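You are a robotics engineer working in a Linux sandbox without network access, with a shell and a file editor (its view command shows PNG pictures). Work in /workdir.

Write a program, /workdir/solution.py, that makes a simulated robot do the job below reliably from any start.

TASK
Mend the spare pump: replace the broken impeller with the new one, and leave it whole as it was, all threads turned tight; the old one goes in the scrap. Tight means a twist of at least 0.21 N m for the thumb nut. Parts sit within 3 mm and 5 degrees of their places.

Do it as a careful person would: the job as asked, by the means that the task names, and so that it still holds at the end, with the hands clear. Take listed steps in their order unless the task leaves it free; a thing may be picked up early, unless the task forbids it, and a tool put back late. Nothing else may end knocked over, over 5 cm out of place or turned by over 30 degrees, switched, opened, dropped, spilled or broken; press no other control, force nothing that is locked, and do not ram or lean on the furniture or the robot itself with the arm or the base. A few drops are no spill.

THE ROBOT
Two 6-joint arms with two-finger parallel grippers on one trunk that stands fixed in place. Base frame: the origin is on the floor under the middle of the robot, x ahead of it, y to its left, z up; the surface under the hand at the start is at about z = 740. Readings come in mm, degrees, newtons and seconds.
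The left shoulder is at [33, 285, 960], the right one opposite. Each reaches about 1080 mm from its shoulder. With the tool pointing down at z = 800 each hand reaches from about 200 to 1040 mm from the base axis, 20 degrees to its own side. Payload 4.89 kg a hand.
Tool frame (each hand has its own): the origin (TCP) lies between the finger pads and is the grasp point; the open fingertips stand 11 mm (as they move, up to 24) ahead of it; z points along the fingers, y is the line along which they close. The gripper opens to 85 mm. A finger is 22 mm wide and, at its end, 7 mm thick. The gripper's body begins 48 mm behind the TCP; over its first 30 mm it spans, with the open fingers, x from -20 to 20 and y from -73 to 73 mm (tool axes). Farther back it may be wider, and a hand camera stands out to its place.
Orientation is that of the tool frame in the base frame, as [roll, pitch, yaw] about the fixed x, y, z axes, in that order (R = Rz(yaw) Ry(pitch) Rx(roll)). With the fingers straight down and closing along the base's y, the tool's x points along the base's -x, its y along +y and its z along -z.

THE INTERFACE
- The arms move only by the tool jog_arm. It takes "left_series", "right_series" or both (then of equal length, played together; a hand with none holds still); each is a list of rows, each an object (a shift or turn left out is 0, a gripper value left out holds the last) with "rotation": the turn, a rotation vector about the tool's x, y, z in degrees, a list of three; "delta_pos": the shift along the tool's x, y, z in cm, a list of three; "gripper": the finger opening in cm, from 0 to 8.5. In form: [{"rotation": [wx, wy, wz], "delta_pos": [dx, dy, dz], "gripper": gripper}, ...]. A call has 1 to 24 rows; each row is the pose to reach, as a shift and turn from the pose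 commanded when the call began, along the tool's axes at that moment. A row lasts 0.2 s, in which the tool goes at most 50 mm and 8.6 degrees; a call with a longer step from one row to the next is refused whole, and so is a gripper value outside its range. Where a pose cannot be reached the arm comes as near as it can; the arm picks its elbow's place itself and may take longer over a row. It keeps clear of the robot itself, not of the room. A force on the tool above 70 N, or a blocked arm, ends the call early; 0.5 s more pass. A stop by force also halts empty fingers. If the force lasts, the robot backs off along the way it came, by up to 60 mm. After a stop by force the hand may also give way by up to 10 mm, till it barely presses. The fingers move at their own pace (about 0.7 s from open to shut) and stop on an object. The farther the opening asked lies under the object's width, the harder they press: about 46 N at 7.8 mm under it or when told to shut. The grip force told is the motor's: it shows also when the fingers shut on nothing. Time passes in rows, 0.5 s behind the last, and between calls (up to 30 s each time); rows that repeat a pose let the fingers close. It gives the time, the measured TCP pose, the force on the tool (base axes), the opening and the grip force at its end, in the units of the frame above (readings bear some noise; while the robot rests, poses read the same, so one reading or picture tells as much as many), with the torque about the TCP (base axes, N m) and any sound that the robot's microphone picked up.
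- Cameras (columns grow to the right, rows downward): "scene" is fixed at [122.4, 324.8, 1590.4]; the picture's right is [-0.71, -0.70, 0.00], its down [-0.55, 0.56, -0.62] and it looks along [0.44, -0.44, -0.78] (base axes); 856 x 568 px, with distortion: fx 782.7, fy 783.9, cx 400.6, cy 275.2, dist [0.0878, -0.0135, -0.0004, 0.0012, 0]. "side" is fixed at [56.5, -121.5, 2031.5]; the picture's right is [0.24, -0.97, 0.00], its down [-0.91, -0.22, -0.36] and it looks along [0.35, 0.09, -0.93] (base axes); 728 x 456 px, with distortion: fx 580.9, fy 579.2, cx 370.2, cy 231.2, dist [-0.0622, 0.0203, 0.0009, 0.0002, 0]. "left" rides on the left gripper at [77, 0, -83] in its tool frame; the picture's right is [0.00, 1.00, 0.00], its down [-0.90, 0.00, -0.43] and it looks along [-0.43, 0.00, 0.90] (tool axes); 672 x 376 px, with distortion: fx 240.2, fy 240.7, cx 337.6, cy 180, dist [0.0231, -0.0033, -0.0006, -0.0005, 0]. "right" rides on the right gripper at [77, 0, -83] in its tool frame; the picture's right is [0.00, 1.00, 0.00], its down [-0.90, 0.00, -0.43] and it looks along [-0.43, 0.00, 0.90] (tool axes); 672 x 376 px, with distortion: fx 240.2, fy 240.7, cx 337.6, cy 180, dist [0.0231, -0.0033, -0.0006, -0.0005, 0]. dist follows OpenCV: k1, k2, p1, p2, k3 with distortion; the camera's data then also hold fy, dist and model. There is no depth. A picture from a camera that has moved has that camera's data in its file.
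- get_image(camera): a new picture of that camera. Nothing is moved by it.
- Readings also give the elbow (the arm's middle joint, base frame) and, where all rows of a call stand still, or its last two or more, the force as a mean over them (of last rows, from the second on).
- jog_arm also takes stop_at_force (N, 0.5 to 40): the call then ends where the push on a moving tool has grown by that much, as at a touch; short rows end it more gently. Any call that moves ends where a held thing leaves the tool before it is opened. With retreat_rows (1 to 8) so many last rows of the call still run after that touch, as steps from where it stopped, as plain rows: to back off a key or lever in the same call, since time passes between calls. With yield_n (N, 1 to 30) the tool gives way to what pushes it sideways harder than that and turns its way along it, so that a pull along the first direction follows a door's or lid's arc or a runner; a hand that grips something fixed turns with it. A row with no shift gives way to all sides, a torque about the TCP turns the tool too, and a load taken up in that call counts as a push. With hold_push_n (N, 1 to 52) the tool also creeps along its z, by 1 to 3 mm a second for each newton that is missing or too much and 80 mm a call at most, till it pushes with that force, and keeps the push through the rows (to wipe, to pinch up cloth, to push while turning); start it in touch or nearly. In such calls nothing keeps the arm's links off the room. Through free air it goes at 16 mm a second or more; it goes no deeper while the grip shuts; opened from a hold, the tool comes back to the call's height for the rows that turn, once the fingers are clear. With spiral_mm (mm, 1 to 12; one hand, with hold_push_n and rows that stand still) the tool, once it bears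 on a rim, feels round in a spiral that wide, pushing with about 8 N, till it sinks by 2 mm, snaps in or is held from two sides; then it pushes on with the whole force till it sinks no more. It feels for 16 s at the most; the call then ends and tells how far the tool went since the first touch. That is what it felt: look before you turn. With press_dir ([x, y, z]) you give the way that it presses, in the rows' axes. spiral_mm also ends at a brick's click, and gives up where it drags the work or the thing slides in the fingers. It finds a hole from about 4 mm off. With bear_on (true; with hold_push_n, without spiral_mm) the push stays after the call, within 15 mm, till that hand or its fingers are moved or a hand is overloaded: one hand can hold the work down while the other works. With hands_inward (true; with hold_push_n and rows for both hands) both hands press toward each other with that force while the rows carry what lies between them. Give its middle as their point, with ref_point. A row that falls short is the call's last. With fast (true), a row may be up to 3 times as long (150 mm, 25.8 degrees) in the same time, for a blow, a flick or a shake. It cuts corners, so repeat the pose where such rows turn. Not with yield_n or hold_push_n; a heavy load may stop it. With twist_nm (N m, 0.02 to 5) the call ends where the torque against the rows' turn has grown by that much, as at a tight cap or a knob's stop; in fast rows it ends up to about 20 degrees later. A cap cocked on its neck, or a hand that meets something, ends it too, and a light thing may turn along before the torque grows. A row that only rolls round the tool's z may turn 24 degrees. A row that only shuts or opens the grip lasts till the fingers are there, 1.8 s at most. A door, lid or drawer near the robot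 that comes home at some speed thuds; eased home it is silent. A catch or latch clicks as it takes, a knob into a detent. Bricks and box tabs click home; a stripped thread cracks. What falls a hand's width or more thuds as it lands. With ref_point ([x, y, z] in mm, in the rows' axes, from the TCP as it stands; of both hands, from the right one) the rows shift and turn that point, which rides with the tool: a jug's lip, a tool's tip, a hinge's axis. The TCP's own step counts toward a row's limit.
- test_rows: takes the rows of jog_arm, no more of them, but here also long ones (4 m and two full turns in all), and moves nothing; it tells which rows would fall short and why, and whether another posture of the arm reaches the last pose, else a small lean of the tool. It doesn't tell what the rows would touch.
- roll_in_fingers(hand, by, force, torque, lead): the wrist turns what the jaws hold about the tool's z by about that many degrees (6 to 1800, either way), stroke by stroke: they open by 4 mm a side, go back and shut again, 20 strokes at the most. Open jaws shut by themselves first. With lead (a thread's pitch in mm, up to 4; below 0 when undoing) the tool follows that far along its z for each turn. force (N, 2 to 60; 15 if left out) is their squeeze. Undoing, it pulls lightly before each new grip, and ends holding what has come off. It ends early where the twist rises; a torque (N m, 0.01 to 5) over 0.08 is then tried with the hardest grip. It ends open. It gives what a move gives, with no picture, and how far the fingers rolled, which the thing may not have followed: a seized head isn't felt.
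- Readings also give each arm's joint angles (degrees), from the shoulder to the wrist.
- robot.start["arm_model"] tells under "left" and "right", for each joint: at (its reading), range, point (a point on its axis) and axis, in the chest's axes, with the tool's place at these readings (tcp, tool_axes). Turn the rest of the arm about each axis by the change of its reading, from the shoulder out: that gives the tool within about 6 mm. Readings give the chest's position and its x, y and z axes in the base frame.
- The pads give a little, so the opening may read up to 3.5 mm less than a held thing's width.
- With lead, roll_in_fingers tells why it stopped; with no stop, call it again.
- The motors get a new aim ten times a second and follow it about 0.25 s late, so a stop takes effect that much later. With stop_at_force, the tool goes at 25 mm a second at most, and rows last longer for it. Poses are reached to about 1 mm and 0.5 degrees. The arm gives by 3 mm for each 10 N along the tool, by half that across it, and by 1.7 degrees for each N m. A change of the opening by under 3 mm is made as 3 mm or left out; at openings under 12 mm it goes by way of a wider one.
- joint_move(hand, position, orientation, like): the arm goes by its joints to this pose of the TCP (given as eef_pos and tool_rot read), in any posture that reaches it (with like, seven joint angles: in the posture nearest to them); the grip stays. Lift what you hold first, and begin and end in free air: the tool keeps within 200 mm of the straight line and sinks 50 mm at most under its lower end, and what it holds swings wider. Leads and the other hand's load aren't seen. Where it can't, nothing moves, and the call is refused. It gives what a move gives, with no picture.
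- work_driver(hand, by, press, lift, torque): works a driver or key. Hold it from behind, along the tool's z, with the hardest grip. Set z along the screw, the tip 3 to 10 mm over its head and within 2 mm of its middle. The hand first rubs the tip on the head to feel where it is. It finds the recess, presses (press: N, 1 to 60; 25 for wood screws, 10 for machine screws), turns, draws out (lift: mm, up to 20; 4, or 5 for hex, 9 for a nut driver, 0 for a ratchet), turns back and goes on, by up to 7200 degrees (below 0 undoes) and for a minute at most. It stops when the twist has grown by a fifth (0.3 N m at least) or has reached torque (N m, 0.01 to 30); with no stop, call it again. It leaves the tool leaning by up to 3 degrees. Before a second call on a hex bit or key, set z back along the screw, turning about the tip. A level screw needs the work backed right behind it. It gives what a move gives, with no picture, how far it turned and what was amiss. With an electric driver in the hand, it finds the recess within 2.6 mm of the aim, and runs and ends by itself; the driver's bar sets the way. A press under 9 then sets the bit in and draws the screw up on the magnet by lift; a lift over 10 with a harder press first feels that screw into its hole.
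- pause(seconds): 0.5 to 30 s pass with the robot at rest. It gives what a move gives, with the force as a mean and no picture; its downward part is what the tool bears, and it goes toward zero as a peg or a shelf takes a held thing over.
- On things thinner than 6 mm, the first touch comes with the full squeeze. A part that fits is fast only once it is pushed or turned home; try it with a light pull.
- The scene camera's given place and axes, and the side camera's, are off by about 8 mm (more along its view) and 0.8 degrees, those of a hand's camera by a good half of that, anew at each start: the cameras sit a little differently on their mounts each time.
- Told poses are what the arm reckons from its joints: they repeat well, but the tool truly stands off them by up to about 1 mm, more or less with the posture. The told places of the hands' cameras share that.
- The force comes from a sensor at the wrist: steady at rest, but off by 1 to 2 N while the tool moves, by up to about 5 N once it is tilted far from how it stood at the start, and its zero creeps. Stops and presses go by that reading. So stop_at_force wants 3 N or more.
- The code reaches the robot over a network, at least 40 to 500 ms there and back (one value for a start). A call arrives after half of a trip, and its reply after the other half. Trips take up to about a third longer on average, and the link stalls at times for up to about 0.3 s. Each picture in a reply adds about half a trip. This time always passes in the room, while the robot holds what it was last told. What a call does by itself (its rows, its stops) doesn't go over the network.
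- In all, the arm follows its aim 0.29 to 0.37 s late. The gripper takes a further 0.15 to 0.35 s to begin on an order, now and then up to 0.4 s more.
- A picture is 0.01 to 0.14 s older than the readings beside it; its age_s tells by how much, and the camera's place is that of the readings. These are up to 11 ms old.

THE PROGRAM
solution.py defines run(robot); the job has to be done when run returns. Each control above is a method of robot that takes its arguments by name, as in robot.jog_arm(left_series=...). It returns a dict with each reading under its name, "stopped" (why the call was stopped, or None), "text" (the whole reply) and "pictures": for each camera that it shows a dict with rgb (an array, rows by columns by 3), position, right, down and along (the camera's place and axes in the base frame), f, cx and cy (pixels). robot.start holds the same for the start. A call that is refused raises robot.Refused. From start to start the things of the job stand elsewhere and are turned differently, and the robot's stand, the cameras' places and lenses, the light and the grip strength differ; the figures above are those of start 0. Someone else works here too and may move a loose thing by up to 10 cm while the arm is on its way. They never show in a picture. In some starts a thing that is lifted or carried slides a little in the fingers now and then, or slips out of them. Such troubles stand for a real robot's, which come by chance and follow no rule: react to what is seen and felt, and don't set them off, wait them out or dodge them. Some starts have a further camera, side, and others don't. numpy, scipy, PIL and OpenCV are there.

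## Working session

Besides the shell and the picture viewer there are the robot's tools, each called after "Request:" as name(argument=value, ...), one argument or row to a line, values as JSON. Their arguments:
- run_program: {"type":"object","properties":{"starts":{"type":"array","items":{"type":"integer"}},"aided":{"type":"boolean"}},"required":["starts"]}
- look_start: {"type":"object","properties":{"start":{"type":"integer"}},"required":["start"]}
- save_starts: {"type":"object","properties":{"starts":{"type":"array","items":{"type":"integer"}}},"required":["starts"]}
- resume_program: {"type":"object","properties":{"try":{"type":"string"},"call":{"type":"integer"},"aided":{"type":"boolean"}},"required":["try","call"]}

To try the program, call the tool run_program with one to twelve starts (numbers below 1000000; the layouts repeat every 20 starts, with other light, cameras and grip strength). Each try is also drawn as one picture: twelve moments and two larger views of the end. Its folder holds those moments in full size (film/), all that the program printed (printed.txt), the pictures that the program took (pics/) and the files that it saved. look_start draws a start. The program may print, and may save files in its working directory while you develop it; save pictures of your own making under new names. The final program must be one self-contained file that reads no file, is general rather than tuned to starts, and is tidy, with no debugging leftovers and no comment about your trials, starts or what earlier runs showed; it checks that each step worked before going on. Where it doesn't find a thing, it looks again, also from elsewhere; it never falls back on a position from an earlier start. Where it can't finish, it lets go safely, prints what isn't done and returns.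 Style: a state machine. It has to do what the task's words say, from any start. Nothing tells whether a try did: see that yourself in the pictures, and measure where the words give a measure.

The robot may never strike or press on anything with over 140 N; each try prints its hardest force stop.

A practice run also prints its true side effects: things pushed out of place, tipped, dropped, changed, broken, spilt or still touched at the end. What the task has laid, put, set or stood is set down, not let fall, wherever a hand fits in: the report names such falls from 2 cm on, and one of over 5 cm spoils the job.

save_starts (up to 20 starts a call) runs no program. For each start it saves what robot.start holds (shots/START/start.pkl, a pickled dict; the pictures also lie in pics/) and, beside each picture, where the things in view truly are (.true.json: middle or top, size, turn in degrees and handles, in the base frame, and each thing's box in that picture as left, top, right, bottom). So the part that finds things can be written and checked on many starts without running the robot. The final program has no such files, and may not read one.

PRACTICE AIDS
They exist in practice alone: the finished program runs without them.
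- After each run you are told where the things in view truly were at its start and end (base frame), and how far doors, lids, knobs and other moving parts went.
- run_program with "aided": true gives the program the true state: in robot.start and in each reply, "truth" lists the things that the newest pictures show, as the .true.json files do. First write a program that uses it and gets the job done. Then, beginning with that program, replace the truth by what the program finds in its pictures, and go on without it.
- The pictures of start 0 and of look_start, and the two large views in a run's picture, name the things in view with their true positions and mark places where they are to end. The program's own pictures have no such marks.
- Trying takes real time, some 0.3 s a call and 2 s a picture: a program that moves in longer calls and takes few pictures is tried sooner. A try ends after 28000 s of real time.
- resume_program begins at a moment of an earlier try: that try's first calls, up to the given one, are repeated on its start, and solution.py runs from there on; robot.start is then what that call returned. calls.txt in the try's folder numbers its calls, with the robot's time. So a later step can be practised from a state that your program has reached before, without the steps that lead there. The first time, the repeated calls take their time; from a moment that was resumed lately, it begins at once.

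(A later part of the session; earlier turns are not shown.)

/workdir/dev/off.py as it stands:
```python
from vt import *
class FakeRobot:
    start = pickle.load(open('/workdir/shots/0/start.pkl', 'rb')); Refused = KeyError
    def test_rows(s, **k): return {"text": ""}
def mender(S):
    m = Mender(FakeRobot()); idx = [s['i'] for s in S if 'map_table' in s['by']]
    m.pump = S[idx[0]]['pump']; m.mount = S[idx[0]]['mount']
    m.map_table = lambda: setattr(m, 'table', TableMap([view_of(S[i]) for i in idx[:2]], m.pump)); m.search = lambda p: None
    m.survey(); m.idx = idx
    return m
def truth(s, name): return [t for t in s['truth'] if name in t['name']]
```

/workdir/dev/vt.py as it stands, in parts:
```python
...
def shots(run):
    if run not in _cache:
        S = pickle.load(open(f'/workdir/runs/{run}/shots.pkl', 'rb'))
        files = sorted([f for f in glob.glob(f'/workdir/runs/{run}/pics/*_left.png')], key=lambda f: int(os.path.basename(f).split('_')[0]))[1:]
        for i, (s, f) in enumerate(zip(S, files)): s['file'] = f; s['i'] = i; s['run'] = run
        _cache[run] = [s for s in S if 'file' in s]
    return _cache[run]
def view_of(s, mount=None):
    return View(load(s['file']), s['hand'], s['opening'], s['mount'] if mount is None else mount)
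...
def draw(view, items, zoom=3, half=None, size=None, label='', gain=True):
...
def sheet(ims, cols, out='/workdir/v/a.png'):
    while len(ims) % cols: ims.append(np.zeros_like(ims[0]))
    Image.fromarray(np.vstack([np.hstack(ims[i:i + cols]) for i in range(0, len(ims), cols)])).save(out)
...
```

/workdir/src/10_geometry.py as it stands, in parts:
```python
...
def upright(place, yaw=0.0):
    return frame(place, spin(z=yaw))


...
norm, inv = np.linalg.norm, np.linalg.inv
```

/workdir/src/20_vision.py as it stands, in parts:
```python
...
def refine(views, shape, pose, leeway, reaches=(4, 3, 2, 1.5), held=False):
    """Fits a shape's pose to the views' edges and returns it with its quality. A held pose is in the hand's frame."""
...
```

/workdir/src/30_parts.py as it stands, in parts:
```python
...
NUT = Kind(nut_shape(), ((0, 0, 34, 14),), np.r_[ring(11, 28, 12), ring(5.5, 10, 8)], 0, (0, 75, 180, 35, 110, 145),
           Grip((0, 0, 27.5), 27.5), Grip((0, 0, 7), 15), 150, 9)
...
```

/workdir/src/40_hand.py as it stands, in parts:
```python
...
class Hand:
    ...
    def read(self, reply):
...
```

```bash
cd /workdir/dev && cat > t14.py <<'E'
from off import *
ims=[]
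for run,lo,hi in (('021_start5',49,53),('021_start8',0,0),('021_start10',0,0)):
    S=shots(run); L=open(f'/workdir/runs/{run}/dev.txt').read().splitlines()
    if not hi: hi=[int(l.split()[1]) for l in L if l.startswith('   examine') and 20<float(l.split('tilt')[1].split()[0])<40][0]+1; lo=hi-3
    for i in range(lo,min(hi,lo+3)):
        s=S[i]; v=view_of(s); T=[t for t in truth(S[hi-1],'nut') if t['centre'][2]<800]
        t=min(T,key=lambda t:norm(np.array(t['centre'][:2])-S[hi-1]['hand'][:2,3]+[60,-75]))
        p,q=refine([v],NUT.shape,upright([*t['centre'][:2],s['pump'][2,3]]),(4,4,.5,0,0,0))
        ims.append(draw(v,[(NUT.shape,p)],zoom=10,size=280,half=22,label=f'{run[-2:]} {i} %.2f'%q))
sheet(ims,5)
E
python3 t14.py
```

```text
(no output)
```

View /workdir/v/a.png

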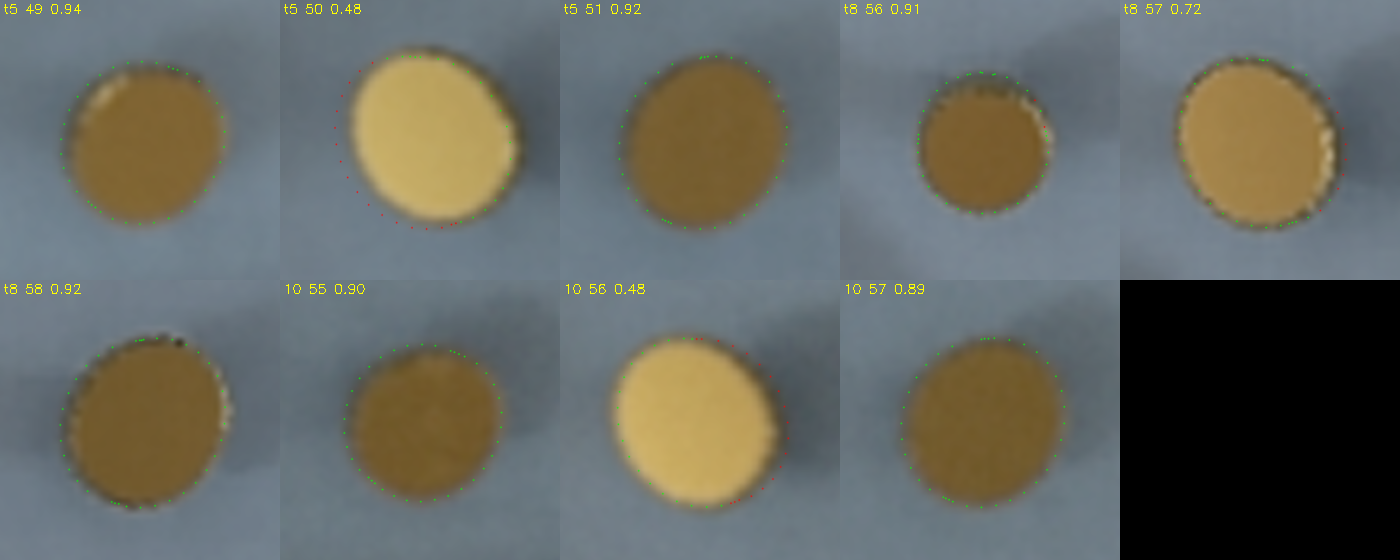

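View /workdir/start0/pics/000_side.png

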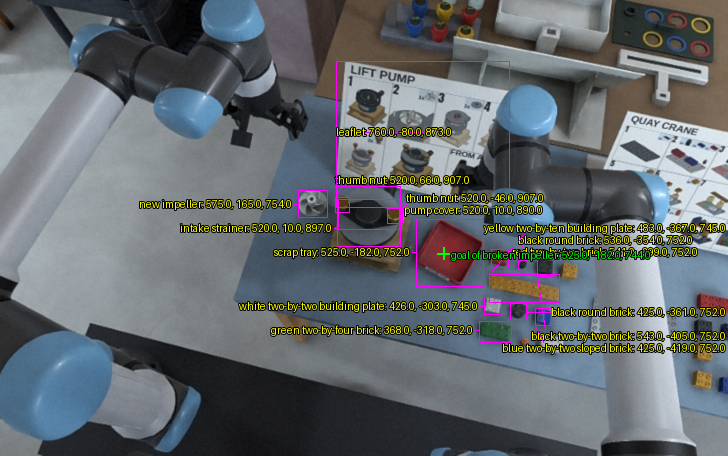

